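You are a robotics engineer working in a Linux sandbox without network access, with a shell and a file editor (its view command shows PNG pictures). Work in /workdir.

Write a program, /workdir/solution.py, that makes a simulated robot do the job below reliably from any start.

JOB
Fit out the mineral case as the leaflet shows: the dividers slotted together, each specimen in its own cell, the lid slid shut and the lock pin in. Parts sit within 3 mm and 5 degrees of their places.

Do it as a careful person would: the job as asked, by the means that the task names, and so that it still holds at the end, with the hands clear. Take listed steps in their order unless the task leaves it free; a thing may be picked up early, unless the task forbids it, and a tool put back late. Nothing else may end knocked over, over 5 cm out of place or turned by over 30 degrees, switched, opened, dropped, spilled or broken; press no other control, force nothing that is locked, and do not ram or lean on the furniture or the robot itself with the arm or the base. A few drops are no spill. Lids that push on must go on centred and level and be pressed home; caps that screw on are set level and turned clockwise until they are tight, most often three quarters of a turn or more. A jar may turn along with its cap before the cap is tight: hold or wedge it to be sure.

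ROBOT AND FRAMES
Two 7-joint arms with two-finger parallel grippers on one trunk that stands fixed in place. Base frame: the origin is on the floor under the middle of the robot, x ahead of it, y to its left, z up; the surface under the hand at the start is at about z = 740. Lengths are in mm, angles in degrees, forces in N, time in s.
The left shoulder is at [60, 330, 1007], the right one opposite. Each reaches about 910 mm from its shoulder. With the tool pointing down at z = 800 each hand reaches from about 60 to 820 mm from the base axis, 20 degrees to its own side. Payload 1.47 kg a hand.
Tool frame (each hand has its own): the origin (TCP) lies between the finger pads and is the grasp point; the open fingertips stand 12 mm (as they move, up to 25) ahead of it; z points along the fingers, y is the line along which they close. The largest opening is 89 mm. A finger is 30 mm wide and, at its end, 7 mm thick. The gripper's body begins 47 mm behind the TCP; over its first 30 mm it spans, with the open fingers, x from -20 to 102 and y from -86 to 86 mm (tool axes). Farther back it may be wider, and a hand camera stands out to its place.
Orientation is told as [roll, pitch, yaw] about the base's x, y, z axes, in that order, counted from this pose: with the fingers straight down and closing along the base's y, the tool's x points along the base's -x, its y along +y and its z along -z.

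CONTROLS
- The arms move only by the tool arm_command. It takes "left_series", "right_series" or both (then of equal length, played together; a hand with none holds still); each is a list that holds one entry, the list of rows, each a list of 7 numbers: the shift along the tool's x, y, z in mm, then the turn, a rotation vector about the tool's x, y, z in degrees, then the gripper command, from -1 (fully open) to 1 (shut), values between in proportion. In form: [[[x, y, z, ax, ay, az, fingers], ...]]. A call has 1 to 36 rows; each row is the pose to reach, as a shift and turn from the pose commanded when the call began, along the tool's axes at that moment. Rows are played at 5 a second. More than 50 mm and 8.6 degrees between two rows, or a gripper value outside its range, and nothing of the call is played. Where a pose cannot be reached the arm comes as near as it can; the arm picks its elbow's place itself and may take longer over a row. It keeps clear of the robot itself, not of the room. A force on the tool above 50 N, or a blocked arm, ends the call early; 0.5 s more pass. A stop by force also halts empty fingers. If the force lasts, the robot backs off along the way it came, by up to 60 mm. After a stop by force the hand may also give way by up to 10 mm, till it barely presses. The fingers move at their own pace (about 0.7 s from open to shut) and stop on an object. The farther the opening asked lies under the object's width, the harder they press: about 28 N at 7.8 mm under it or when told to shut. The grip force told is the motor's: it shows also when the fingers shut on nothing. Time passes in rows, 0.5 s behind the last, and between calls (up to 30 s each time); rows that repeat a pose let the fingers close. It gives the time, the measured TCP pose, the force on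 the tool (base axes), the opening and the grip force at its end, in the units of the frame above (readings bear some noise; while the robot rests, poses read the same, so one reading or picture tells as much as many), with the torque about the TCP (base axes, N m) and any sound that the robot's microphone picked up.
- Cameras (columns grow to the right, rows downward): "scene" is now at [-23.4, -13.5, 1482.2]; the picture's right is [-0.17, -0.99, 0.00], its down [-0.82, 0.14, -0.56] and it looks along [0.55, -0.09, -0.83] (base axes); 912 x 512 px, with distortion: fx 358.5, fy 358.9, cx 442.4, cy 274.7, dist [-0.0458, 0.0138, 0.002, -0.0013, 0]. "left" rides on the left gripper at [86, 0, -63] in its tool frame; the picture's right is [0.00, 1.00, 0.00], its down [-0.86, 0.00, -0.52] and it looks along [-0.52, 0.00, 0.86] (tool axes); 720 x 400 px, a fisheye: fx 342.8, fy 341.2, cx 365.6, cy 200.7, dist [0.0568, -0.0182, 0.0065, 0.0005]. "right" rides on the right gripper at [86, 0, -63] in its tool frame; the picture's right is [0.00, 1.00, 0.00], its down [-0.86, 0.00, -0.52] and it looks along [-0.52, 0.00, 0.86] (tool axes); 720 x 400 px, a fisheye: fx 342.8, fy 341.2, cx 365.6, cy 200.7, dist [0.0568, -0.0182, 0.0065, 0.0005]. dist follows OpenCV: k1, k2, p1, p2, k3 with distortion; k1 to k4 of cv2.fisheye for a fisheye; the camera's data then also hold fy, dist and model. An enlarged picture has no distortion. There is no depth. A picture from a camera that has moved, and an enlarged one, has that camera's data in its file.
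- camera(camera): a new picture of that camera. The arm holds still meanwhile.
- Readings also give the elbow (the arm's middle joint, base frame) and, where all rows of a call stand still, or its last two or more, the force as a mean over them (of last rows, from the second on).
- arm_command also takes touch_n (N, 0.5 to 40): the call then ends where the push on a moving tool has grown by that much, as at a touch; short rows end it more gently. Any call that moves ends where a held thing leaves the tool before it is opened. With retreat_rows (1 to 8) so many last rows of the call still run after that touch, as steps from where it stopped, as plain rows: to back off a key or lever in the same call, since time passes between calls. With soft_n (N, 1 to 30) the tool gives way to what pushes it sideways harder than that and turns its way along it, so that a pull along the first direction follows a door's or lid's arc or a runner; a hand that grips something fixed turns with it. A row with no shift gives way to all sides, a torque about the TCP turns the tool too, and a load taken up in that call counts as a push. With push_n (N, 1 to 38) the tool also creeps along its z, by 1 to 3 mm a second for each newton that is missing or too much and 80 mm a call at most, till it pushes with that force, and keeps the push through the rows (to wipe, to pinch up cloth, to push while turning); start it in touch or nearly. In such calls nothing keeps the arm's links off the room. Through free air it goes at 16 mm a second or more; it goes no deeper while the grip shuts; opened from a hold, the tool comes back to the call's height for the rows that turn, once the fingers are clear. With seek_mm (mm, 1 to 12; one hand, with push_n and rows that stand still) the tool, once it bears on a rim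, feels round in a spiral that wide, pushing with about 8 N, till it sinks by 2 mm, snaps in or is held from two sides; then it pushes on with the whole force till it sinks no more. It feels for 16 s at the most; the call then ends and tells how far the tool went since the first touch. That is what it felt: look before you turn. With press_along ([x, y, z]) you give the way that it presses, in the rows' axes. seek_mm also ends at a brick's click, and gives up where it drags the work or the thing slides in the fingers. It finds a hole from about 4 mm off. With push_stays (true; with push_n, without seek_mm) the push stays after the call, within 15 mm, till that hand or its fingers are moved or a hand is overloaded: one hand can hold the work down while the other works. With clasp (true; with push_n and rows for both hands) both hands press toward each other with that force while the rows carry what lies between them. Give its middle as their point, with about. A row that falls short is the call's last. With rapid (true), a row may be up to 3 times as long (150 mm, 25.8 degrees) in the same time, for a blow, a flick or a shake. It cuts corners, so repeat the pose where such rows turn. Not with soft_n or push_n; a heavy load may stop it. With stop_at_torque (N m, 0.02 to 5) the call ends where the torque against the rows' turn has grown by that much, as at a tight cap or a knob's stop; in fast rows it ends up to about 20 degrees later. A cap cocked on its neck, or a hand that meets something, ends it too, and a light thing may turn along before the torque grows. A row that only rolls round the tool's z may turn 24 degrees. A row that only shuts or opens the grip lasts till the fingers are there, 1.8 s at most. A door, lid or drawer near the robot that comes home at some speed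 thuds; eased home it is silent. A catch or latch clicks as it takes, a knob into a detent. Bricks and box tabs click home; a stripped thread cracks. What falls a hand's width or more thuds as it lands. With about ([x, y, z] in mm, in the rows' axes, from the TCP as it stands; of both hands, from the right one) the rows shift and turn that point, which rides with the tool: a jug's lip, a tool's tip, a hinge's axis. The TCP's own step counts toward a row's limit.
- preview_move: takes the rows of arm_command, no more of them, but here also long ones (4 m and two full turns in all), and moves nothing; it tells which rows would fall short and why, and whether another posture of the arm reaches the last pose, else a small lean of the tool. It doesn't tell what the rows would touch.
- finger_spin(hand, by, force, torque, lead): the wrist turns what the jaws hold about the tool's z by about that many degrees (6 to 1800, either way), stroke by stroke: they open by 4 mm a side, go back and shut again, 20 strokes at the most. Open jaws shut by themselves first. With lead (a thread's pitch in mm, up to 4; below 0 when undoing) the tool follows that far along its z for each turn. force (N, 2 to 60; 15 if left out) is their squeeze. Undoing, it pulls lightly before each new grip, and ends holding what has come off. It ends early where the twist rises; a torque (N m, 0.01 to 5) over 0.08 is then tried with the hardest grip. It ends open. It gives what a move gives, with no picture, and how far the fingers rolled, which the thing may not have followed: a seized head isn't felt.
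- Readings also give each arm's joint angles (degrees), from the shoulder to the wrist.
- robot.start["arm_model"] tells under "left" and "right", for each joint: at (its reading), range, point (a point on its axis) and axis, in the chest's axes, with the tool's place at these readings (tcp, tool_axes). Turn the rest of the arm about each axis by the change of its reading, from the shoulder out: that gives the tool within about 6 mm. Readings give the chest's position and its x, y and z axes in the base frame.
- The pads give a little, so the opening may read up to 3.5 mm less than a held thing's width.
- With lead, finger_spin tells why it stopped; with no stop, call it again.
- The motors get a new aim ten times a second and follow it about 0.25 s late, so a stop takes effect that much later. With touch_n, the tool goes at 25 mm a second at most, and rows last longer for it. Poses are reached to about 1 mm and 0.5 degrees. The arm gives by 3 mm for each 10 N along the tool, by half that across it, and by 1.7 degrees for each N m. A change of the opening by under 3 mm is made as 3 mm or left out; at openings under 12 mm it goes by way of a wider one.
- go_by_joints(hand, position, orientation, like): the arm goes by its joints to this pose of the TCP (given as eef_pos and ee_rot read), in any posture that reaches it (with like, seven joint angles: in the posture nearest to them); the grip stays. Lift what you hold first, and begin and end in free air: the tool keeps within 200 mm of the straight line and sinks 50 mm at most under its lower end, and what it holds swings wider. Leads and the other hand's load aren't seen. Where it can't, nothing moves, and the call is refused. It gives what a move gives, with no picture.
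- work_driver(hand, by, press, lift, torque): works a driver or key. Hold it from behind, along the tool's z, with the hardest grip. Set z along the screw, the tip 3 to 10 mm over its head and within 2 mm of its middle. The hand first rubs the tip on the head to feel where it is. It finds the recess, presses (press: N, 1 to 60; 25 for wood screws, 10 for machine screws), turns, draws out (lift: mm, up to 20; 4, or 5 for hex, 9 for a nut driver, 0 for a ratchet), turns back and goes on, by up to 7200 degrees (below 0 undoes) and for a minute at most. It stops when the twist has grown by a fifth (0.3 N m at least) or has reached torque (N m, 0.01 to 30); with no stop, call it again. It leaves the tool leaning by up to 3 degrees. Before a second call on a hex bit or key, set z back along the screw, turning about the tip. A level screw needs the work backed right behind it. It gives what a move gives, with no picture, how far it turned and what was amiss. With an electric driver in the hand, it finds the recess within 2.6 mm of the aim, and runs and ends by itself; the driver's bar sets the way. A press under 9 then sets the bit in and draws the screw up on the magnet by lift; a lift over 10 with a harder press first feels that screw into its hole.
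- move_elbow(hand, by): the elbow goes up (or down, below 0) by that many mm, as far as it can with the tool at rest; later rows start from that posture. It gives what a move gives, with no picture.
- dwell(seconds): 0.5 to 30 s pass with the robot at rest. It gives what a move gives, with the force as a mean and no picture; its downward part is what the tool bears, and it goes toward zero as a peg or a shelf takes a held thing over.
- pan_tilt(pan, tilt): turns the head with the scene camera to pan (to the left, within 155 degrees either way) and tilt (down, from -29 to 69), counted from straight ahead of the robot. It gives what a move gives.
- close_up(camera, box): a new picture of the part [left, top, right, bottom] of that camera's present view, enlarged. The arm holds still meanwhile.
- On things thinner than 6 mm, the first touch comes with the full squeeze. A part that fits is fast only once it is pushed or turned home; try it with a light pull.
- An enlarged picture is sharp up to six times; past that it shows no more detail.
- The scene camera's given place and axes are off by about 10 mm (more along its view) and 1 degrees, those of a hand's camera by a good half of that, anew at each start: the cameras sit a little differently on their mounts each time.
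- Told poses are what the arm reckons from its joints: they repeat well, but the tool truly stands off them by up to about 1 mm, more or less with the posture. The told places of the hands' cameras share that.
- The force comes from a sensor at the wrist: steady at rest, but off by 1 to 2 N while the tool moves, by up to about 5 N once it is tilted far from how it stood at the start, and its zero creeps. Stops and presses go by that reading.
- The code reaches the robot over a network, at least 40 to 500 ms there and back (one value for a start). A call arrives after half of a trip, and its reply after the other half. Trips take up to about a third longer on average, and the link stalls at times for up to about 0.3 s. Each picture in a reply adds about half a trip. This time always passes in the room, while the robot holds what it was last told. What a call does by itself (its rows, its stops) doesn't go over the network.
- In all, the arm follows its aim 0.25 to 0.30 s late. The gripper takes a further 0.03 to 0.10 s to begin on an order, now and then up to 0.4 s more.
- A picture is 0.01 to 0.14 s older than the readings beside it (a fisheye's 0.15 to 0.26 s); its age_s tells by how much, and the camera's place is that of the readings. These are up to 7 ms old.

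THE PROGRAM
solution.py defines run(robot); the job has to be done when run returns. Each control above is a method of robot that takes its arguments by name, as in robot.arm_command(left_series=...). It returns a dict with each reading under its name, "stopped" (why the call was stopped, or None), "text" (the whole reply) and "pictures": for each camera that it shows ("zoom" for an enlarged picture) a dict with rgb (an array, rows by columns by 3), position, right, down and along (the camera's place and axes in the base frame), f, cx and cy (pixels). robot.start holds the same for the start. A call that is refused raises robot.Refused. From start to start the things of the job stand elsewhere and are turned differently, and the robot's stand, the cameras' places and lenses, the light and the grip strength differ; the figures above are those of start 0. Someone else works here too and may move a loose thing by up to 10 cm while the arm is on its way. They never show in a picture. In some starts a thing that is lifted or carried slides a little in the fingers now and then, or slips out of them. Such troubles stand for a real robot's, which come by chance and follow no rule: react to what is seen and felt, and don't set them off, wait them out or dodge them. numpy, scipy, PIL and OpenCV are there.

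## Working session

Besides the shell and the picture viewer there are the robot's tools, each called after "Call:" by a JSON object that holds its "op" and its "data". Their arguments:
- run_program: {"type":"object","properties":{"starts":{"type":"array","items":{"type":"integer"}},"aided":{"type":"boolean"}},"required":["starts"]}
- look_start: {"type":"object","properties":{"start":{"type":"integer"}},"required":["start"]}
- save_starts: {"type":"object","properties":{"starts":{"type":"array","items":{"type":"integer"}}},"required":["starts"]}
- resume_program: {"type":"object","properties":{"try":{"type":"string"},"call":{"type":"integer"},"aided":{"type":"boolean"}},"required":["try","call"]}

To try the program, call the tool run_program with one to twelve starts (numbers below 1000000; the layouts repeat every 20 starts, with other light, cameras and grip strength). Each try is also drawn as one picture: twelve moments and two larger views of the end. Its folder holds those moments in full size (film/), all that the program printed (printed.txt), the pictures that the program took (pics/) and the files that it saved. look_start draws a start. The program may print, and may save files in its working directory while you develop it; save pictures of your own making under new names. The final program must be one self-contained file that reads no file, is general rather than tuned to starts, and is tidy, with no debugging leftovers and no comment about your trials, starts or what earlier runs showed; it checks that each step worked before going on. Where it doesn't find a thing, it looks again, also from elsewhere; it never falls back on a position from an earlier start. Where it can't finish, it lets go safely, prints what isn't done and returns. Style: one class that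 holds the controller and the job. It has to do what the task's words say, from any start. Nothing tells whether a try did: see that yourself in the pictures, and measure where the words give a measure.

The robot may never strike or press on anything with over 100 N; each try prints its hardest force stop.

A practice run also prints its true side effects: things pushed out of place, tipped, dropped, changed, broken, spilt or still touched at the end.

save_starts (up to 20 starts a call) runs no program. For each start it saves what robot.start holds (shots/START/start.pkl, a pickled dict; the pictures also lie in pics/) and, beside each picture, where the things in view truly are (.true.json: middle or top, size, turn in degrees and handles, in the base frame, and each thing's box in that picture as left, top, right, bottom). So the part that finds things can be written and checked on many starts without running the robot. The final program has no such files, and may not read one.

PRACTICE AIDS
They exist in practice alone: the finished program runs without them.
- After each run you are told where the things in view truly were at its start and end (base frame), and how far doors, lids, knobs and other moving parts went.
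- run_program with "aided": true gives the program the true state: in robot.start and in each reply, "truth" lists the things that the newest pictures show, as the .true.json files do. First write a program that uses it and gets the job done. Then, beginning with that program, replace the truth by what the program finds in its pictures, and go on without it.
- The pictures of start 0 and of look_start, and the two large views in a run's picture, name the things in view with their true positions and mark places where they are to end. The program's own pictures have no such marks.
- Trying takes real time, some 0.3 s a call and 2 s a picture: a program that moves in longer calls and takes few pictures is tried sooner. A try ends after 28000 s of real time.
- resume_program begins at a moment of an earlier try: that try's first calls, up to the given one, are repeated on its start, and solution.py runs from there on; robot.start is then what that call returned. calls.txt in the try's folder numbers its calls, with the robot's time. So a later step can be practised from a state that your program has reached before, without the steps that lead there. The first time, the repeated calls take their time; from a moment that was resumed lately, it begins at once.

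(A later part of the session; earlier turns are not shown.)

Call:
{"op": "run_program", "data": {"starts": [2,5,8,13], "aided": true}}

```text
start 2: the program ran to its end; ended at 854 s after 404 calls; force stops 0; side effects: none; picture: runs/027_start2/film.png
truly, at the start (base frame, mm): mineral case middle [574.0, -147.0, 765.0], turned -8.0 degrees; short divider middle [438.0, -431.0, 757.0], turned -88.0 degrees; short divider middle [468.0, -430.0, 757.0], turned -88.0 degrees; short divider middle [498.0, -429.0, 757.0], turned -88.0 degrees; long divider middle [528.0, -428.0, 757.0], turned -88.0 degrees; long divider middle [558.0, -427.0, 757.0], turned -88.0 degrees; pyrite specimen middle [599.0, 356.0, 755.0], turned 179.0 degrees; malachite specimen middle [592.0, 83.0, 755.0], turned -162.0 degrees; quartz specimen middle [638.0, 5.0, 755.0], turned -91.0 degrees; garnet specimen middle [423.0, 360.0, 753.0], turned 27.0 degrees; lapis specimen middle [611.0, 233.0, 754.0], turned -24.0 degrees; calcite specimen middle [635.0, 162.0, 753.0], turned -89.0 degrees; obsidian specimen middle [739.0, 335.0, 755.0], turned -160.0 degrees; sulphur specimen middle [691.0, 69.0, 755.0], turned -179.0 degrees; amethyst specimen middle [494.0, 126.0, 755.0], turned 95.0 degrees; galena specimen middle [509.0, 367.0, 754.0], turned 151.0 degrees
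truly, at the end (base frame, mm): mineral case middle [574.0, -147.0, 765.0], turned -8.0 degrees; short divider middle [624.0, -155.0, 757.0], turned -98.0 degrees; short divider middle [517.0, -139.0, 757.0], turned -98.0 degrees; short divider middle [571.0, -147.0, 757.0], turned -98.0 degrees; long divider middle [574.0, -120.0, 757.0], turned 172.0 degrees; long divider middle [567.0, -174.0, 757.0], turned -8.0 degrees; pyrite specimen middle [599.0, 356.0, 755.0], turned 179.0 degrees; malachite specimen middle [592.0, 83.0, 755.0], turned -162.0 degrees; quartz specimen middle [638.0, 5.0, 755.0], turned -91.0 degrees; garnet specimen middle [423.0, 360.0, 753.0], turned 27.0 degrees; lapis specimen middle [611.0, 233.0, 754.0], turned -24.0 degrees; calcite specimen middle [635.0, 162.0, 753.0], turned -89.0 degrees; obsidian specimen middle [739.0, 335.0, 755.0], turned -160.0 degrees; sulphur specimen middle [691.0, 69.0, 755.0], turned -179.0 degrees; amethyst specimen middle [494.0, 126.0, 755.0], turned 95.0 degrees; galena specimen middle [509.0, 367.0, 754.0], turned 151.0 degrees
seat_divider(0,): it was lost on the way.
seat_divider(1,): it was lost on the way.
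seat_divider(2,): it was lost on the way.
seat_divider(3,): it was lost on the way.
seat_divider(4,): it was lost on the way.
Not done: pyrite, malachite, quartz, garnet, lapis, calcite, obsidian, sulphur, amethyst, galena, rhodonite, amazonite, the lid, the pin

start 5: the program ran to its end; ended at 2224 s after 898 calls; force stops 0; side effects: none; picture: runs/027_start5/film.png
truly, at the start (base frame, mm): mineral case middle [495.0, -158.0, 765.0], turned -90.0 degrees; short divider middle [340.0, -445.0, 757.0], turned -90.0 degrees; short divider middle [370.0, -445.0, 757.0], turned -90.0 degrees; short divider middle [400.0, -445.0, 757.0], turned -90.0 degrees; long divider middle [430.0, -445.0, 757.0], turned -90.0 degrees; long divider middle [460.0, -445.0, 757.0], turned -90.0 degrees; pyrite specimen middle [460.0, 305.0, 755.0], turned -23.0 degrees; malachite specimen middle [637.0, 327.0, 755.0], turned 160.0 degrees; quartz specimen middle [585.0, 217.0, 755.0], turned -55.0 degrees; garnet specimen middle [339.0, -52.0, 753.0], turned -101.0 degrees; lapis specimen middle [504.0, 65.0, 754.0], turned -87.0 degrees; calcite specimen middle [582.0, 128.0, 753.0], turned -125.0 degrees; obsidian specimen middle [363.0, 296.0, 755.0], turned 169.0 degrees; sulphur specimen middle [343.0, 95.0, 755.0], turned -174.0 degrees; amethyst specimen middle [470.0, 224.0, 755.0], turned -56.0 degrees; galena specimen middle [632.0, -140.0, 754.0], turned 172.0 degrees
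truly, at the end (base frame, mm): mineral case middle [491.0, -158.0, 765.0], turned -90.0 degrees; short divider middle [329.0, -449.0, 755.0], turned -90.0 degrees; short divider middle [491.0, -100.0, 757.0], turned 1.0 degrees; short divider middle [405.0, -445.0, 755.0], turned -90.0 degrees; long divider middle [520.0, -225.0, 782.0], turned 92.0 degrees; long divider middle [464.0, -154.0, 757.0], turned -90.0 degrees; pyrite specimen middle [460.0, 305.0, 755.0], turned -23.0 degrees; malachite specimen middle [637.0, 327.0, 755.0], turned 160.0 degrees; quartz specimen middle [585.0, 217.0, 755.0], turned -55.0 degrees; garnet specimen middle [339.0, -52.0, 753.0], turned -101.0 degrees; lapis specimen middle [504.0, 65.0, 754.0], turned -87.0 degrees; calcite specimen middle [582.0, 128.0, 753.0], turned -125.0 degrees; obsidian specimen middle [363.0, 296.0, 755.0], turned 169.0 degrees; sulphur specimen middle [343.0, 95.0, 755.0], turned -174.0 degrees; amethyst specimen middle [470.0, 224.0, 755.0], turned -56.0 degrees; galena specimen middle [632.0, -140.0, 754.0], turned 172.0 degrees
seat_divider(0,): it was lost on the way.
seat_divider(0,): the fingers met something on their way down.
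seat_divider(1,): the fingers met something on their way down.
seat_divider(1,): it was lost on the way.
seat_divider(2,): it was lost on the way.
seat_divider(2,): the fingers met something on their way down.
It could not be put back: its place on the table is taken.
seat_divider(2,): the fingers met something on their way down.
seat_divider(2,): it does not go into its slots.
seat_divider(2,): it does not go into its slots.
It could not be put back: its place on the table is taken.
seat_divider(2,): the fingers met something on their way down.
seat_divider(3,): the fingers met something on their way down.
seat_divider(3,): it does not go into its slots.
seat_divider(3,): it does not go into its slots.
seat_divider(3,): it does not go into its slots.
seat_divider(3,): it does not go into its slots.
seat_divider(3,): it is nowhere to be seen within reach.
seat_divider(3,): it is nowhere to be seen within reach.
Not done: divider 4, divider 5, pyrite, malachite, quartz, garnet, lapis, calcite, obsidian, sulphur, amethyst, galena, rhodonite, amazonite, the lid, the pin

start 8: the program ran to its end; ended at 873 s after 404 calls; force stops 0; side effects: none; picture: runs/027_start8/film.png
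truly, at the start (base frame, mm): mineral case middle [536.0, -159.0, 765.0], turned -87.0 degrees; short divider middle [390.0, -427.0, 757.0], turned -103.0 degrees; short divider middle [419.0, -434.0, 757.0], turned -103.0 degrees; short divider middle [448.0, -441.0, 757.0], turned -103.0 degrees; long divider middle [477.0, -447.0, 757.0], turned -103.0 degrees; long divider middle [507.0, -454.0, 757.0], turned -103.0 degrees; pyrite specimen middle [427.0, 339.0, 755.0], turned 51.0 degrees; malachite specimen middle [670.0, 235.0, 755.0], turned -96.0 degrees; quartz specimen middle [656.0, 312.0, 755.0], turned 118.0 degrees; garnet specimen middle [696.0, -135.0, 753.0], turned -154.0 degrees; lapis specimen middle [389.0, -33.0, 754.0], turned 174.0 degrees; calcite specimen middle [675.0, 22.0, 753.0], turned -66.0 degrees; obsidian specimen middle [560.0, 83.0, 755.0], turned -103.0 degrees; sulphur specimen middle [393.0, 231.0, 755.0], turned -100.0 degrees; amethyst specimen middle [469.0, 130.0, 755.0], turned -30.0 degrees; galena specimen middle [491.0, 215.0, 754.0], turned -135.0 degrees
truly, at the end (base frame, mm): mineral case middle [536.0, -158.0, 765.0], turned -88.0 degrees; short divider middle [538.0, -208.0, 757.0], turned -177.0 degrees; short divider middle [534.0, -100.0, 757.0], turned -178.0 degrees; short divider middle [536.0, -154.0, 757.0], turned -177.0 degrees; long divider middle [562.0, -153.0, 757.0], turned -88.0 degrees; long divider middle [509.0, -156.0, 757.0], turned -88.0 degrees; pyrite specimen middle [427.0, 339.0, 755.0], turned 51.0 degrees; malachite specimen middle [670.0, 235.0, 755.0], turned -96.0 degrees; quartz specimen middle [656.0, 312.0, 755.0], turned 118.0 degrees; garnet specimen middle [696.0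, -135.0, 753.0], turned -154.0 degrees; lapis specimen middle [389.0, -33.0, 754.0], turned 174.0 degrees; calcite specimen middle [675.0, 22.0, 753.0], turned -66.0 degrees; obsidian specimen middle [560.0, 83.0, 755.0], turned -103.0 degrees; sulphur specimen middle [393.0, 231.0, 755.0], turned -100.0 degrees; amethyst specimen middle [469.0, 130.0, 755.0], turned -30.0 degrees; galena specimen middle [491.0, 215.0, 754.0], turned -135.0 degrees
seat_divider(0,): it was lost on the way.
seat_divider(1,): it was lost on the way.
seat_divider(2,): it was lost on the way.
seat_divider(3,): it was lost on the way.
seat_divider(4,): it was lost on the way.
Not done: pyrite, malachite, quartz, garnet, lapis, calcite, obsidian, sulphur, amethyst, galena, rhodonite, amazonite, the lid, the pin

start 13: the program ran to its end; ended at 1256 s after 574 calls; force stops 0; side effects: none; picture: runs/027_start13/film.png
truly, at the start (base frame, mm): mineral case middle [599.0, -166.0, 765.0], turned 165.0 degrees; short divider middle [402.0, -444.0, 757.0], turned -89.0 degrees; short divider middle [432.0, -443.0, 757.0], turned -89.0 degrees; short divider middle [462.0, -442.0, 757.0], turned -89.0 degrees; long divider middle [492.0, -441.0, 757.0], turned -89.0 degrees; long divider middle [522.0, -441.0, 757.0], turned -89.0 degrees; pyrite specimen middle [712.0, 330.0, 755.0], turned 19.0 degrees; malachite specimen middle [415.0, 171.0, 755.0], turned 173.0 degrees; quartz specimen middle [532.0, 280.0, 755.0], turned -134.0 degrees; garnet specimen middle [818.0, -38.0, 753.0], turned -74.0 degrees; lapis specimen middle [434.0, 14.0, 754.0], turned -136.0 degrees; calcite specimen middle [571.0, 15.0, 753.0], turned -77.0 degrees; obsidian specimen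 middle [625.0, 364.0, 755.0], turned 99.0 degrees; sulphur specimen middle [481.0, 195.0, 755.0], turned -179.0 degrees; amethyst specimen middle [427.0, 351.0, 755.0], turned -80.0 degrees; galena specimen middle [528.0, 88.0, 754.0], turned 165.0 degrees
truly, at the end (base frame, mm): mineral case middle [599.0, -166.0, 765.0], turned 165.0 degrees; short divider middle [602.0, -167.0, 757.0], turned 75.0 degrees; short divider middle [654.0, -181.0, 757.0], turned -106.0 degrees; short divider middle [501.0, -353.0, 744.0], turned -19.0 degrees; long divider middle [610.0, -141.0, 757.0], turned -16.0 degrees; long divider middle [595.0, -193.0, 757.0], turned -15.0 degrees; pyrite specimen middle [712.0, 330.0, 755.0], turned 19.0 degrees; malachite specimen middle [415.0, 171.0, 755.0], turned 173.0 degrees; quartz specimen middle [532.0, 280.0, 755.0], turned -134.0 degrees; garnet specimen middle [818.0, -38.0, 753.0], turned -74.0 degrees; lapis specimen middle [434.0, 14.0, 754.0], turned -136.0 degrees; calcite specimen middle [571.0, 15.0, 753.0], turned -77.0 degrees; obsidian specimen middle [625.0, 364.0, 755.0], turned 99.0 degrees; sulphur specimen middle [481.0, 195.0, 755.0], turned -179.0 degrees; amethyst specimen middle [427.0, 351.0, 755.0], turned -80.0 degrees; galena specimen middle [528.0, 88.0, 754.0], turned 165.0 degrees
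seat_divider(1,): it was lost on the way.
seat_divider(2,): it was lost on the way.
seat_divider(3,): it was lost on the way.
seat_divider(3,): the fingers met something on their way down.
seat_divider(4,): the fingers met something on their way down.
seat_divider(4,): it is nowhere to be seen within reach.
seat_divider(4,): the fingers met something on their way down.
seat_divider(4,): it is nowhere to be seen within reach.
seat_divider(4,): the fingers met something on their way down.
seat_divider(4,): it is nowhere to be seen within reach.
seat_divider(4,): the fingers met something on their way down.
Not done: divider 5, pyrite, malachite, quartz, garnet, lapis, calcite, obsidian, sulphur, amethyst, galena, rhodonite, amazonite, the lid, the pin
```

```bash
cd /workdir && ls && wc -l src/*.py && cat solution.py && cat build.sh
```

```text
__pycache__
ba.py
build.sh
colours.pkl
dev.py
drop.py
dsets.py
e1.py
e2.py
e3.py
e4.py
e5.py
e6.py
e7.py
e8.py
e9.py
ed.py
f2.py
f3.py
fit.py
ik.py
lab.py
lay.py
lg
main.py
mon.py
off.py
p1.py
p2.py
p3.py
p4.py
p5.py
pics
r1.py
r10.py
r11.py
r12.py
r13.py
r14.py
r15.py
r2.py
r3.py
r4.py
r5.py
r6.py
r7.py
r8.py
r9.py
refit.pkl
refit0.pkl
roams.pkl
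roams2.pkl
runs
shots
sm
solution.py
src
start0
state.pkl
survey.pkl
t1.py
t10.py
t11.py
t12.py
t13.py
t14.py
t15.py
t16.py
t17.py
t18.py
t19.py
t2.py
t20.py
t21.py
t22.py
t23.py
t24.py
t25.py
t26.py
t3.py
t4.py
t5.py
t6.py
t7.py
t8.py
t9.py
v.py
xs.py
  169 src/00_head.py
   27 src/10_init.py
   97 src/20_motion.py
   84 src/25_hands.py
  102 src/30_camera.py
  117 src/40_models.py
  228 src/50_fit.py
  265 src/60_table.py
  188 src/70_case.py
  451 src/80_job.py
 1728 total
import sys; sys.path.insert(0,'/workdir')
from drop import *
def run(robot): Rescue(robot,{'seat_divider':0.8},'seat_divider',window=(0.05,0.5)).run()
#!/bin/bash
cd /workdir; cat src/[0-9]*.py > main.py; python3 -c "import main"
Ctx+2: roam()/views_round()/bar_model written (r3.py offline test on run 023 = forced drops by drop.py Collect); handover IK: LEFT=shift(430,y,930)@rot(x,90)@rot(z,roll), like (4,15,0,140,94,88,-65) roll 0=camera fwd, -90 down (J7 25), +90 up (-155)
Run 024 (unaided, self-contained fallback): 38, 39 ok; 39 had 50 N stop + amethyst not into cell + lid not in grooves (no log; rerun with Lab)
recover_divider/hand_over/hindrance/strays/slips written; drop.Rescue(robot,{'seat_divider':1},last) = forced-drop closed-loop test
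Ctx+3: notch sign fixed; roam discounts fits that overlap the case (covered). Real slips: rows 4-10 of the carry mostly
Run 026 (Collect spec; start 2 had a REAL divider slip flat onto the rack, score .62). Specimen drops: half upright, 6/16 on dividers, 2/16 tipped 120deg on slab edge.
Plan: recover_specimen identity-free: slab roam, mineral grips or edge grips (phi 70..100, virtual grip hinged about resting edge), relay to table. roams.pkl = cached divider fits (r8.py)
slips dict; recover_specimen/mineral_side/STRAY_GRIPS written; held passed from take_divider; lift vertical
```

```bash
cd /workdir && grep -nE "=====|ROAM|TROUBLE|DROP|feel grasp|feel enter|END" runs/027_start5/log.txt | cut -c1-200 | head -120
```

```text
1:   ===== prepare () after call 0 real 0
66:   ===== seat_divider (0,) after call 56 real 106
74:   feel grasp left 0.0
77:   DROP at row 6 of 26 (473.2 -402.1 845.0 | yaw 129.13 tilt 0.0)
80:   TROUBLE it was lost on the way
104:   ROAM [ 473. -399.  740.] 0.83/686 [ 429. -445.  758.] [ 90.  -0. -90.]; 0.80/720 [ 472. -370.  753.] [ 86.   1. 126.]; 0.73/593 [ 399. -472.  758.] [-90.   0. -90.];
108:   feel grasp left 11.1
109:   TROUBLE the fingers met something on their way down
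130:   feel grasp left 0.0
139:   feel enter_divider left 4.0
142:   ===== seat_divider (1,) after call 123 real 332
151:   ROAM [ 473. -399.  740.] 0.79/721 [ 473. -371.  753.] [ 94.  -1. -54.]; 0.69/593 [ 399. -472.  757.] [ 90.  -0. -90.]; 0.69/610 [ 369. -472.  757.] [91. -0. 90.];
155:   feel grasp left 11.9
156:   TROUBLE the fingers met something on their way down
177:   feel grasp left 3.9
181:   DROP at row 6 of 22 (485.4 -326.7 845.0 | yaw 163.81 tilt 0.1)
184:   TROUBLE it was lost on the way
208:   ROAM [ 485. -330.  740.] 0.80/473 [ 399. -472.  758.] [-91.   0.  90.]; 0.69/682 [ 463. -318.  742.] [  0.   0. -18.]; 0.59/230 [ 515. -165.  769.] [ 93.   0. -90.];
212:   feel grasp left 5.5
222:   feel grasp left 0.0
233:   feel grasp left 0.0
244:   feel enter_divider left 0.0
247:   ===== seat_divider (2,) after call 221 real 639
253:   feel grasp left 0.0
256:   DROP at row 6 of 16 (417.7 -316.8 845.0 | yaw 124.51 tilt 0.0)
259:   TROUBLE it was lost on the way
283:   ROAM [ 436. -265.  740.] 0.85/565 [ 409. -335.  759.] [-86.   6. 119.]; 0.75/340 [ 399. -444.  757.] [-90.  -0.  90.]; 0.57/332 [ 518. -192.  761.] [-92.  -0.  90.];
287:   feel grasp left 0.0
296:   feel grasp left 13.5
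297:   TROUBLE the fingers met something on their way down
306:   TROUBLE its place on the table is taken
330:   ROAM [ 518. -199.  740.] 0.77/520 [ 518. -187.  779.] [ 90.  -9. -90.]; 0.63/400 [ 518. -103.  765.] [90.  9. 90.]; 0.57/241 [ 574. -124.  772.] [-101.    0.  -90.];
334:   feel grasp left 0.0
343:   feel grasp left 4.0
344:   TROUBLE the fingers met something on their way down
373:   feel grasp left 0.0
382:   feel enter_divider left 21.6
392:   feel enter_divider left 21.5
402:   feel enter_divider left 21.7
434:   ROAM [ 518. -199.  740.] 0.77/475 [ 519. -189.  779.] [-90.   9.  91.];
438:   feel grasp left 0.0
447:   feel grasp left 0.0
458:   feel grasp left 0.0
469:   feel enter_divider left 23.0
479:   feel enter_divider left 19.1
489:   feel enter_divider left 15.0
491:   feel enter_divider left 18.9
494:   feel enter_divider left 15.0
503:   TROUBLE its place on the table is taken
527:   ROAM [ 517. -198.  740.] 0.71/498 [ 505. -248.  780.] [179.  13.  86.]; 0.65/191 [ 409. -334.  759.] [ 87.  -5. -61.]; 0.56/317 [488. -50. 777.] [ -91.   -0. -180.];
531:   feel grasp left 5.2
541:   feel grasp left 6.5
542:   TROUBLE the fingers met something on their way down
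571:   feel grasp left 0.0
580:   feel enter_divider left 21.9
590:   feel enter_divider left 2.2
593:   ===== seat_divider (3,) after call 521 real 1405
602:   ROAM [ 517. -198.  740.] 0.70/503 [ 505. -248.  780.] [  1. -13. -94.];
606:   feel grasp left 5.0
616:   feel grasp left 6.1
617:   TROUBLE the fingers met something on their way down
646:   feel grasp left 0.0
655:   feel enter_divider left 17.3
657:   feel enter_divider left 20.7
660:   feel enter_divider left 17.1
670:   feel enter_divider left 16.8
672:   feel enter_divider left 20.5
675:   feel enter_divider left 16.2
685:   feel enter_divider left 16.5
687:   feel enter_divider left 20.1
690:   feel enter_divider left 16.0
722:   ROAM [ 517. -198.  740.] 0.74/529 [ 507. -246.  780.] [  1. -13. -95.];
726:   feel grasp left 0.0
735:   feel grasp left 0.0
746:   feel grasp left 0.0
757:   feel enter_divider left 23.9
767:   feel enter_divider left 20.3
777:   feel enter_divider left 15.3
779:   feel enter_divider left 18.4
782:   feel enter_divider left 14.5
811:   feel grasp left 0.0
820:   feel enter_divider left 22.9
830:   feel enter_divider left 22.7
840:   feel enter_divider left 23.0
869:   feel grasp left 0.0
878:   feel enter_divider left 22.8
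888:   feel enter_divider left 22.6
898:   feel enter_divider left 22.7
1013:   END s [291, -162, 15]; s [-58, 0, 17]; s [287, -86, 15]; l [67, 29, 42]; l [-4, -27, 17]; pyr [-378, -85, 8] 67; mal [-454, 92, 8] -110; qua [-398, 40, 8] 35; gar [-184, -206, 6] -11; lap [-13
```

```bash
cd /workdir && cat src/00_head.py src/10_init.py src/20_motion.py src/25_hands.py
```

```text
"""Fits out the mineral case: dividers, twelve specimens, sliding lid and lock pin.

Every part is found by fitting a model of its edges to the pictures. The hand cameras are
calibrated on the case, each part is looked at just before it is gripped and again in the
fingers, and each step is checked by touch or sight before the next one begins.

Poses are 4 x 4 matrices in mm, angles are in degrees. A part's frame has its origin on its
underside. The case's x points to the low wall that the lid enters over, its y to the back.
"""
from types import SimpleNamespace

import cv2
import numpy as np
from numpy.linalg import inv, norm
from scipy import fft, ndimage
from scipy.optimize import linear_sum_assignment
from scipy.sparse import csgraph, csr_matrix
from scipy.spatial.transform import Rotation


def rot(axis, angle):
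    matrix = np.eye(4)
    matrix[:3, :3] = Rotation.from_euler(axis, angle, degrees=True).as_matrix()
    return matrix


def shift(x, y, z):
    matrix = np.eye(4)
    matrix[:3, 3] = x, y, z
    return matrix


def nudge(step):
    """The pose for a shift and a rotation vector."""
    matrix = shift(*step[:3])
    matrix[:3, :3] = Rotation.from_rotvec(step[3:6], degrees=True).as_matrix()
    return matrix


def step_of(pose):
    return np.r_[pose[:3, 3], Rotation.from_matrix(pose[:3, :3]).as_rotvec(degrees=True)]


def apply(pose, points):
    return np.asarray(points, float) @ pose[:3, :3].T + pose[:3, 3]


def wrap(angle):
    return (angle + 180.0) % 360.0 - 180.0


def swing_of(pose):
    """The rotation vector that leans the pose's z from the vertical to where it points."""
    axis = np.cross((0.0, 0.0, np.copysign(1.0, pose[2, 2])), pose[:3, 2])
    return axis * tilt_of(pose) / max(norm(axis), 1e-9)


def yaw_of(pose):
    """The turn about the vertical that is left when the lean is taken out."""
    upright = nudge(np.r_[0, 0, 0, -swing_of(pose)]) @ pose
    return np.degrees(np.arctan2(-upright[0, 1], upright[1, 1]))


def tilt_of(pose):
    return np.degrees(np.arccos(np.clip(abs(pose[2, 2]), 0.0, 1.0)))


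def flat(x, y, z, yaw):
    return shift(x, y, z) @ rot("z", yaw)


def tool_at(x, y, z, yaw, lean=0.0):
    """The tool pointing down; a positive lean raises the camera's side."""
    return flat(x, y, z, yaw) @ rot("y", 180.0 + lean)


def grips(x, y, z, turns, leans=(0,)):
    """Tool poses in a part's frame with this point of it 4 mm inside the pads' ends.
    A leaning finger takes it near its lower corner, which so stays off the ground."""
    return [tool_at(x, y, z, turn, lean) @ shift(np.clip(lean / 4.0, -7.5, 7.5), 0, -21)
            for lean in leans for turn in turns]


def corners(x, y, z=0.0):
    return np.array([(a, b, z) for a in x for b in y], float)


TABLE = 740.0
CRUISE = TABLE + 105.0
MAP_X, MAP_Y = np.arange(120.0, 1000.0, 5.0), np.arange(-900.0, 700.0, 5.0)
CARD_SLOPE = 0.5

SHOULDER = {"right": np.array([60.0, -330.0, 1007.0]), "left": np.array([60.0, 330.0, 1007.0])}
HOME = {hand: (tool_at(400, at[1], 1000, 180), (0, -27, 0, 137, 0, 70, 0)) for hand, at in SHOULDER.items()}
PARKED = {"left": (tool_at(200, 640, 1050, 240), (-66, -27, 0, 129, 0, 78, -6)),
          "right": (tool_at(250, -560, 1050, 180), (0, -46, -34, 133, -24, 87, -24))}
WRIST_BACK, WRIST_SIDE, STRETCH, ROLL_LIMIT = 247.0, 76.0, (130.0, 634.0), 160.0
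HAND = np.vstack([corners((-15, 15), (-30, 30), 25), corners((-30, 30), (-75, 75), -47),
                  corners((105,), (-30, 30), -47), corners((-50, 50), (-50, 50), -150)])
CAMERA_MOUNT = shift(86.0, 0.0, -63.0) @ rot("xyz", [-31.1, 0.0, 90.0])
FULL_GAP = 88.8
FINGERTIP = ([0.0, 6.5, 22.0, 44.0, 66.0, 89.0], [24.1, 24.8, 25.2, 23.6, 19.7, 13.0])

FLOOR, LEDGE, RIM = 7.0, 41.0, 51.0
CASE_OUTLINE = corners((-122.5, 122.5), (-92, 92))
PITCH, GRID_X = 54.0, -3.5
HOLE_X, HANDLE_TOP, LID_NOSE = 114.5, 18.0, -117.0
PIN_HEAD, PIN_SHAFT = 14.8, 27.5
PIN_SEAT = shift(HOLE_X, 0.0, LEDGE + HANDLE_TOP) @ rot("y", 90.0)
# The way of the lid's nose into the grooves: x, y, height, dip and skew. One corner goes in first
# and is laid against its wall, which leaves the other one room to follow.
LID_ENTRY = ((135, -5, 5, 1.5, 5), (122.5, -5, 5, 1.5, 5), (122.5, 2.5, 5, 1.5, 5), (111, 1.5, 5, 1.5, 0),
             (111, 0.5, -3, 1.5, 0), (97, 0, -2, 1.2, 0), (80, 0, -1, 0.8, 0), (50, 0, 0, 0.4, 0),
             (20, 0, 0.3, 0.1, 0), (-40, 0, 0.4, 0, 0), (-100, 0, 0.4, 0, 0))
DIVIDER_LENGTH = {"long": 218.0, "short": 164.0}
DIVIDER_HEIGHT, BASE_TOP = 20.0, 6.0
DIVIDER_SEATS = [("long", flat(GRID_X, y * PITCH, FLOOR, 0.0)) for y in (0.5, -0.5)] + [
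    ("short", flat(GRID_X + x * PITCH, 0.0, FLOOR, 90.0)) for x in (-1, 0, 1)]
NOTCHES = {"long": (-PITCH, 0.0, PITCH), "short": (-PITCH / 2.0, PITCH / 2.0)}
WALL_TOPS = {"long": flat(-10.0, 87.5, RIM, 0.0), "short": flat(-118.0, 0.0, RIM, 90.0)}
KEY = [["pyrite", "malachite", "quartz", "garnet"],
       ["lapis", "calcite", "obsidian", "sulphur"],
       ["amethyst", "galena", "rhodonite", "amazonite"]]
CELLS = {name: shift(GRID_X + (column - 1.5) * PITCH, (1 - row) * PITCH, FLOOR)
         for row, names in enumerate(KEY) for column, name in enumerate(names)}

# Each mineral's red, green and blue, as logarithms of their ratios to those of its white base.
COLOURS = {"pyrite": (-0.26, -0.48, -1.21), "malachite": (-1.33, -0.45, -0.83), "quartz": (0.13, 0.15, 0.22),
           "garnet": (-0.56, -1.55, -1.5), "lapis": (-0.85, -0.59, 0.06), "calcite": (0.24, -0.03, -0.75),
           "obsidian": (-1.4, -1.4, -1.4), "sulphur": (0.05, -0.03, -1.36), "amethyst": (-0.51, -0.86, -0.2),
           "galena": (-0.9, -0.9, -0.85), "rhodonite": (0.17, -0.25, -0.07), "amazonite": (-0.48, 0.07, 0.08)}

# The labels' capitals are 30 units wide, but for these.
LETTER_WIDTHS = {"I": 16, "M": 39, "P": 25, "S": 23, **dict.fromkeys("GHOQ", 32), **dict.fromkeys("ELT", 28)}

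# Grips, the better ones first. A specimen goes into its cell with the fingers closing from front to back.
SQUARE_GRIPS = grips(0, 2, 16, (0, 180))
SPECIMEN_GRIPS = (grips(0, 2, 16, (0, 180), (0, 10, 20, -15, 30)) + grips(0, 2, 16, (90, 270), (0, 10, 20, -15, 30))
                  + grips(0, 2, 16, range(0, 360, 30), (30, 40)))
# Grips on a specimen that has slipped, each with its opening and the angle at which it sets the specimen down.
# One that has fallen over is taken by its base's edges and stood up so far that it drops back onto its base.
STRAY_GRIPS = [(grip, opening, 0) for opening in (46.0, 38.0) for grip in grips(0, 0, 16, (0, 90, 180, 270), (0, 20, -20, 40))] + [
    (grips(5, 0, 4, (turn,), (side * lean,))[0], 58.0, lean - most)
    for turn, side, most in ((0, 1, 50), (180, -1, 30)) for lean in (70, 80, 90, 100)]
DIVIDER_GRIP = {kind: grips(75.0 - length / 2.0, 0, 10, (0,))[0] for kind, length in DIVIDER_LENGTH.items()}
LID_GRIPS = grips(HOLE_X, 0, 10, (-90, 90)) + grips(HOLE_X, 0, 12, (-90, 90), (10, 20, -10))
WALL_GRIPS = grips(-118, 0, RIM - 6, (90, 270)) + [grip for y in (-87.5, 87.5)
                                                   for grip in grips(0, y, RIM - 6, (0, 180))]
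PIN_GRIPS = grips(-7, 0, -1, (180, 0))
LEANING_PIN_GRIP = tool_at(-7, 0, 0, 180, 50) @ shift(9, 0, -17)

# The left tool as it takes the end of a divider that lies level in the air along the base's y.
HANDOVER = shift(430.0, 50.0, 930.0) @ rot("x", 90.0)
BEFORE_HANDOVER = (HANDOVER @ shift(0, 0, -200), (-26, 20, 0, 132, 67, 102, -65))

# Ways to turn a colour into one value in which a part is brighter than what lies round it.
SHADES = {"wood on red": lambda tone: tone[..., 1], "wood on green": lambda tone: tone[..., 0] - tone[..., 1],
          "brass": lambda tone: 2.0 * (tone[..., 1] - tone[..., 2]),
          "white": lambda tone: 2.5 * tone.min(-1) - 1.5 * tone.max(-1)}

# How far a fit may move a pose: shifts along and turns about the part's own axes.
ON_TABLE = (10.0, 10.0, 0.0, 0.0, 0.0, 10.0)
NEARLY_LEVEL = (10.0, 10.0, 10.0, 1.0, 1.0, 10.0)
FLAT_ON_TABLE = (10.0, 10.0, 1.5, 0.0, 0.0, 10.0)


class MineralCaseJob:
    """The controller of both arms and the job that it does with them."""

    def __init__(self, robot):
        self.robot = robot
        self.reading = robot.start
        self.aim = {hand: self.told_pose(hand) for hand in SHOULDER}
        self.grip = {hand: self.gap(hand) for hand in SHOULDER}
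        self.lens = dict(robot.start["pictures"])
        self.correction = {camera: np.zeros(7) for camera in ("scene", "left", "right")}
        self.models = {"lid": self.lid_model(True), "lid in grooves": self.lid_model(False), "pin": self.pin_model(),
                       "base": self.specimen_model(False), "specimen": self.specimen_model(True),
                       "long": self.divider_model("long"), "short": self.divider_model("short")}
        self.words = {name: self.word_shape(self.printed(name)) for name in CELLS}
        self.active = None
        self.load = None
        self.occupied = self.to_cards = None
        self.case = None
        self.loose = {}
        self.sought, self.slips = None, {}
        self.random = np.random.default_rng(0)
        self.seated = []
        self.filled = []
        self.lid_on = self.pin_in = False

    @staticmethod
    def require(condition, complaint):
        if not condition:
            raise RuntimeError(complaint)

    # ---------------------------------------------------------------- motion

    def told_pose(self, hand):
        return (shift(*self.reading[f"{hand}_eef_pos"]) @ rot("xyz", self.reading[f"{hand}_ee_rot"])
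                @ rot("y", 180.0))

    def gap(self, hand):
        return self.reading[f"{hand}_finger_gap"]

    def force(self, hand):
        return np.array(self.reading.get(f"{hand}_mean force", self.reading[f"{hand}_force"]))

    @staticmethod
    def fingertip(gap):
        """How far the fingertips stand ahead of the TCP at this opening."""
        return float(np.interp(gap, *FINGERTIP))

    def play(self, hand, poses, gap=None, **options):
        """Sends the poses as rows. Tells whether all of them were reached."""
        if gap is not None:
            self.grip[hand] = gap
        fingers = float(np.clip(1.0 - 2.0 * self.grip[hand] / FULL_GAP, -1.0, 1.0))
        for first in range(0, len(poses), 36):
            batch = poses[first:first + 36]
            origin = inv(self.aim[hand])
            rows = [[*map(float, step_of(origin @ pose)), fingers] for pose in batch]
            self.reading = self.robot.arm_command(**{f"{hand}_series": [rows]}, **options)
            miss = step_of(inv(batch[-1]) @ self.told_pose(hand))
            short = bool(self.reading["stopped"]) or "out of reach" in self.reading["text"]
            adrift = norm(miss[:3]) > 8.0 or norm(miss[3:]) > 4.0
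            self.aim[hand] = self.told_pose(hand) if short or adrift or "push_n" in options else batch[-1]
            if short or (adrift and "push_n" not in options):
                return False
        return True

    @staticmethod
    def between(start, end, stride, turn=7.0):
        """Evenly spaced poses on the straight way from one pose to another."""
        way = step_of(inv(start) @ end)
        count = int(np.ceil(max(norm(way[:3]) / stride, norm(way[3:]) / turn, 1.0)))
        return [start @ nudge(way * k / count) for k in range(1, count + 1)]

    def move(self, hand, *goals, stride=30.0, turn=7.0, gap=None, **options):
        """Goes through the goals on straight lines."""
        poses = [self.aim[hand]]
        for goal in goals:
            poses += self.between(poses[-1], goal, stride, turn)
        return self.play(hand, poses[1:], gap, **options)

    def set_gap(self, hand, gap):
        self.play(hand, [self.aim[hand]] * 3, gap)
        return self.gap(hand)

    def rest(self, seconds=0.5):
        self.reading = self.robot.dwell(seconds=seconds)

    @staticmethod
    def bearing(hand, pose):
        offset = pose[:2, 3] - SHOULDER[hand][:2]
        return np.degrees(np.arctan2(offset[1], offset[0]))

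    def roll(self, hand, pose):
        """The last joint's angle with the elbow up; it cannot pass through 180."""
        return wrap(180.0 - yaw_of(pose) + self.bearing(hand, pose))

    def sweep(self, hand, start, end, stride):
        """Like between, but the tool leans and turns separately, the way round that the last joint allows."""
        turn = (self.bearing(hand, end) - self.roll(hand, end)
                - self.bearing(hand, start) + self.roll(hand, start))
        way, lean = end[:3, 3] - start[:3, 3], swing_of(end) - swing_of(start)
        count = int(np.ceil(max(norm(way) / stride, (abs(turn) + norm(lean)) / 8.0, 1.0)))
        return [nudge(np.r_[start[:3, 3] + way * part, swing_of(start) + lean * part])
                @ tool_at(0, 0, 0, yaw_of(start) + turn * part) for part in np.arange(1, count + 1) / count]

    def go_by_joints(self, hand, pose, like):
        angles = Rotation.from_matrix((pose @ rot("y", 180.0))[:3, :3]).as_euler("xyz", degrees=True)
        self.reading = self.robot.go_by_joints(hand=hand, position=pose[:3, 3].tolist(),
                                               orientation=angles.tolist(), like=list(like))
        self.aim[hand] = self.told_pose(hand)

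    def travel(self, hand, goal, height, gap=None, stride=45.0):
        """Goes up to that height of the TCP if it is lower, across, and down to the goal."""
        start = self.aim[hand]
        up, over = (shift(0, 0, max(0.0, height - pose[2, 3])) @ pose for pose in (start, goal))
        poses = self.between(start, up, 25.0) if up[2, 3] > start[2, 3] + 1.0 else []
        poses += self.sweep(hand, up, over, stride)
        if over[2, 3] > goal[2, 3] + 1.0:
            poses += self.between(over, goal, 25.0)
        if self.play(hand, poses, gap):
            return True
        return not self.reading["stopped"] and norm((goal - self.aim[hand])[:3, 3]) < 25.0 and self.move(hand, goal)

    def feel(self, hand, goal, force, stride=2.5):
        """Goes slowly toward the goal till it touches. Returns how far from it the tool stands."""
        self.move(hand, goal, stride=stride, touch_n=force)
        return norm(goal[:3, 3] - self.aim[hand][:3, 3])

    # ---------------------------------------------------------------- what the hands can do, and doing it

    def usable(self, hand, pose, spare=0.0):
        """Whether the arm reaches this pose with its elbow up, and the hand stays off the cards."""
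        wrist = apply(pose, (0, 0, -WRIST_BACK)) - SHOULDER[hand]
        along = wrist @ pose[:3, 2]
        stretch = np.hypot(along, norm(wrist - along * pose[:3, 2]) - WRIST_SIDE)
        return (STRETCH[0] + spare < stretch < STRETCH[1] - spare
                and abs(self.roll(hand, pose)) < ROLL_LIMIT - spare / 2.0
                and self.clear_of_cards(apply(pose, HAND), 5.0 + spare))

    def choose(self, options, poses, hands=tuple(SHOULDER), spare=0.0):
        """The first grip with which a hand can hold a part at all these poses, and that hand."""
        for grip in options:
            for hand in hands:
                if all(self.usable(hand, pose @ grip, spare) for pose in poses):
                    return hand, grip
        return None

    def viewpoint(self, hand, point, distance, turn=0.0, side=0.0, back=0.0):
        """A pose from which the hand's camera sees the point; the tool leans if the point is far."""
        target = shift(*point)
        for lean in (0, 10, 20, 30, 40, -15):
            pose = (target @ tool_at(0, 0, 0, 180.0 + self.bearing(hand, target), lean)
                    @ rot("z", turn) @ shift(back, side, -distance))
            if self.usable(hand, pose):
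                return pose
        return None

    def park(self):
        """Takes the working arm out of the scene camera's view of the table."""
        if self.active:
            self.travel(self.active, HOME[self.active][0], CRUISE)
            self.go_by_joints(self.active, *PARKED[self.active])
            self.active = None

    def use(self, hand):
        """One arm works at a time; the other one is parked."""
        if hand != self.active:
            self.park()
            self.map_table()
            self.go_by_joints(hand, *HOME[hand])
            self.active = hand

    def go(self, hand, pose, gap=None):
        """Takes the empty hand there; if the straight way is too far out, by way of its home."""
        self.use(hand)
        if not self.travel(hand, pose, CRUISE, gap):
            self.travel(hand, HOME[hand][0], CRUISE)
            self.require(self.travel(hand, pose, CRUISE), f"the {hand} hand did not get there")

    def grasp(self, hand, pose, widths, opening, slack=3.0):
        """Comes in along the fingers and shuts them on something within these widths."""
        self.move(hand, pose @ shift(0, 0, -25))
        short = self.feel(hand, pose, 5.0, 4.0)
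        self.require(short < slack, "the fingers met something on their way down")
        if short > 0.1:
            self.move(hand, self.aim[hand] @ shift(0, 0, -1))
        self.shut(hand, widths, opening)

    def shut(self, hand, widths, opening):
        self.require(widths[0] < self.set_gap(hand, 0.0) < widths[1], "the fingers missed it")
        self.load = SimpleNamespace(origin=self.aim[hand], opening=opening)

    def lift(self, hand, height=25.0):
        self.require(self.move(hand, shift(0, 0, height) @ self.aim[hand], stride=7.0), "it was lost as it was lifted")

    def carry(self, hand, pose):
        self.require(self.travel(hand, pose, CRUISE, stride=30.0) and self.gap(hand) > 1.5, "it was lost on the way")

    def release(self, hand, gap, retreat=60.0):
        self.set_gap(hand, gap)
        self.load = None
        start = self.aim[hand]
        self.play(hand, self.between(start, start @ shift(0, 0, -24), 8.0)
                  + self.between(start @ shift(0, 0, -24), start @ shift(0, 0, -retreat), 25.0))

    def set_down(self, hand, pose):
        """Carries the load to this pose of the tool and leaves it there, if it bears on the table."""
        self.carry(hand, pose @ shift(0, 0, -45))
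        self.feel(hand, pose @ shift(0, 0, -8), 4.0, 4.0)
        self.require(self.feel(hand, shift(0, 0, -2) @ pose, 3.0) < 20.0, "its place on the table is taken")
        self.release(hand, self.load.opening)
```

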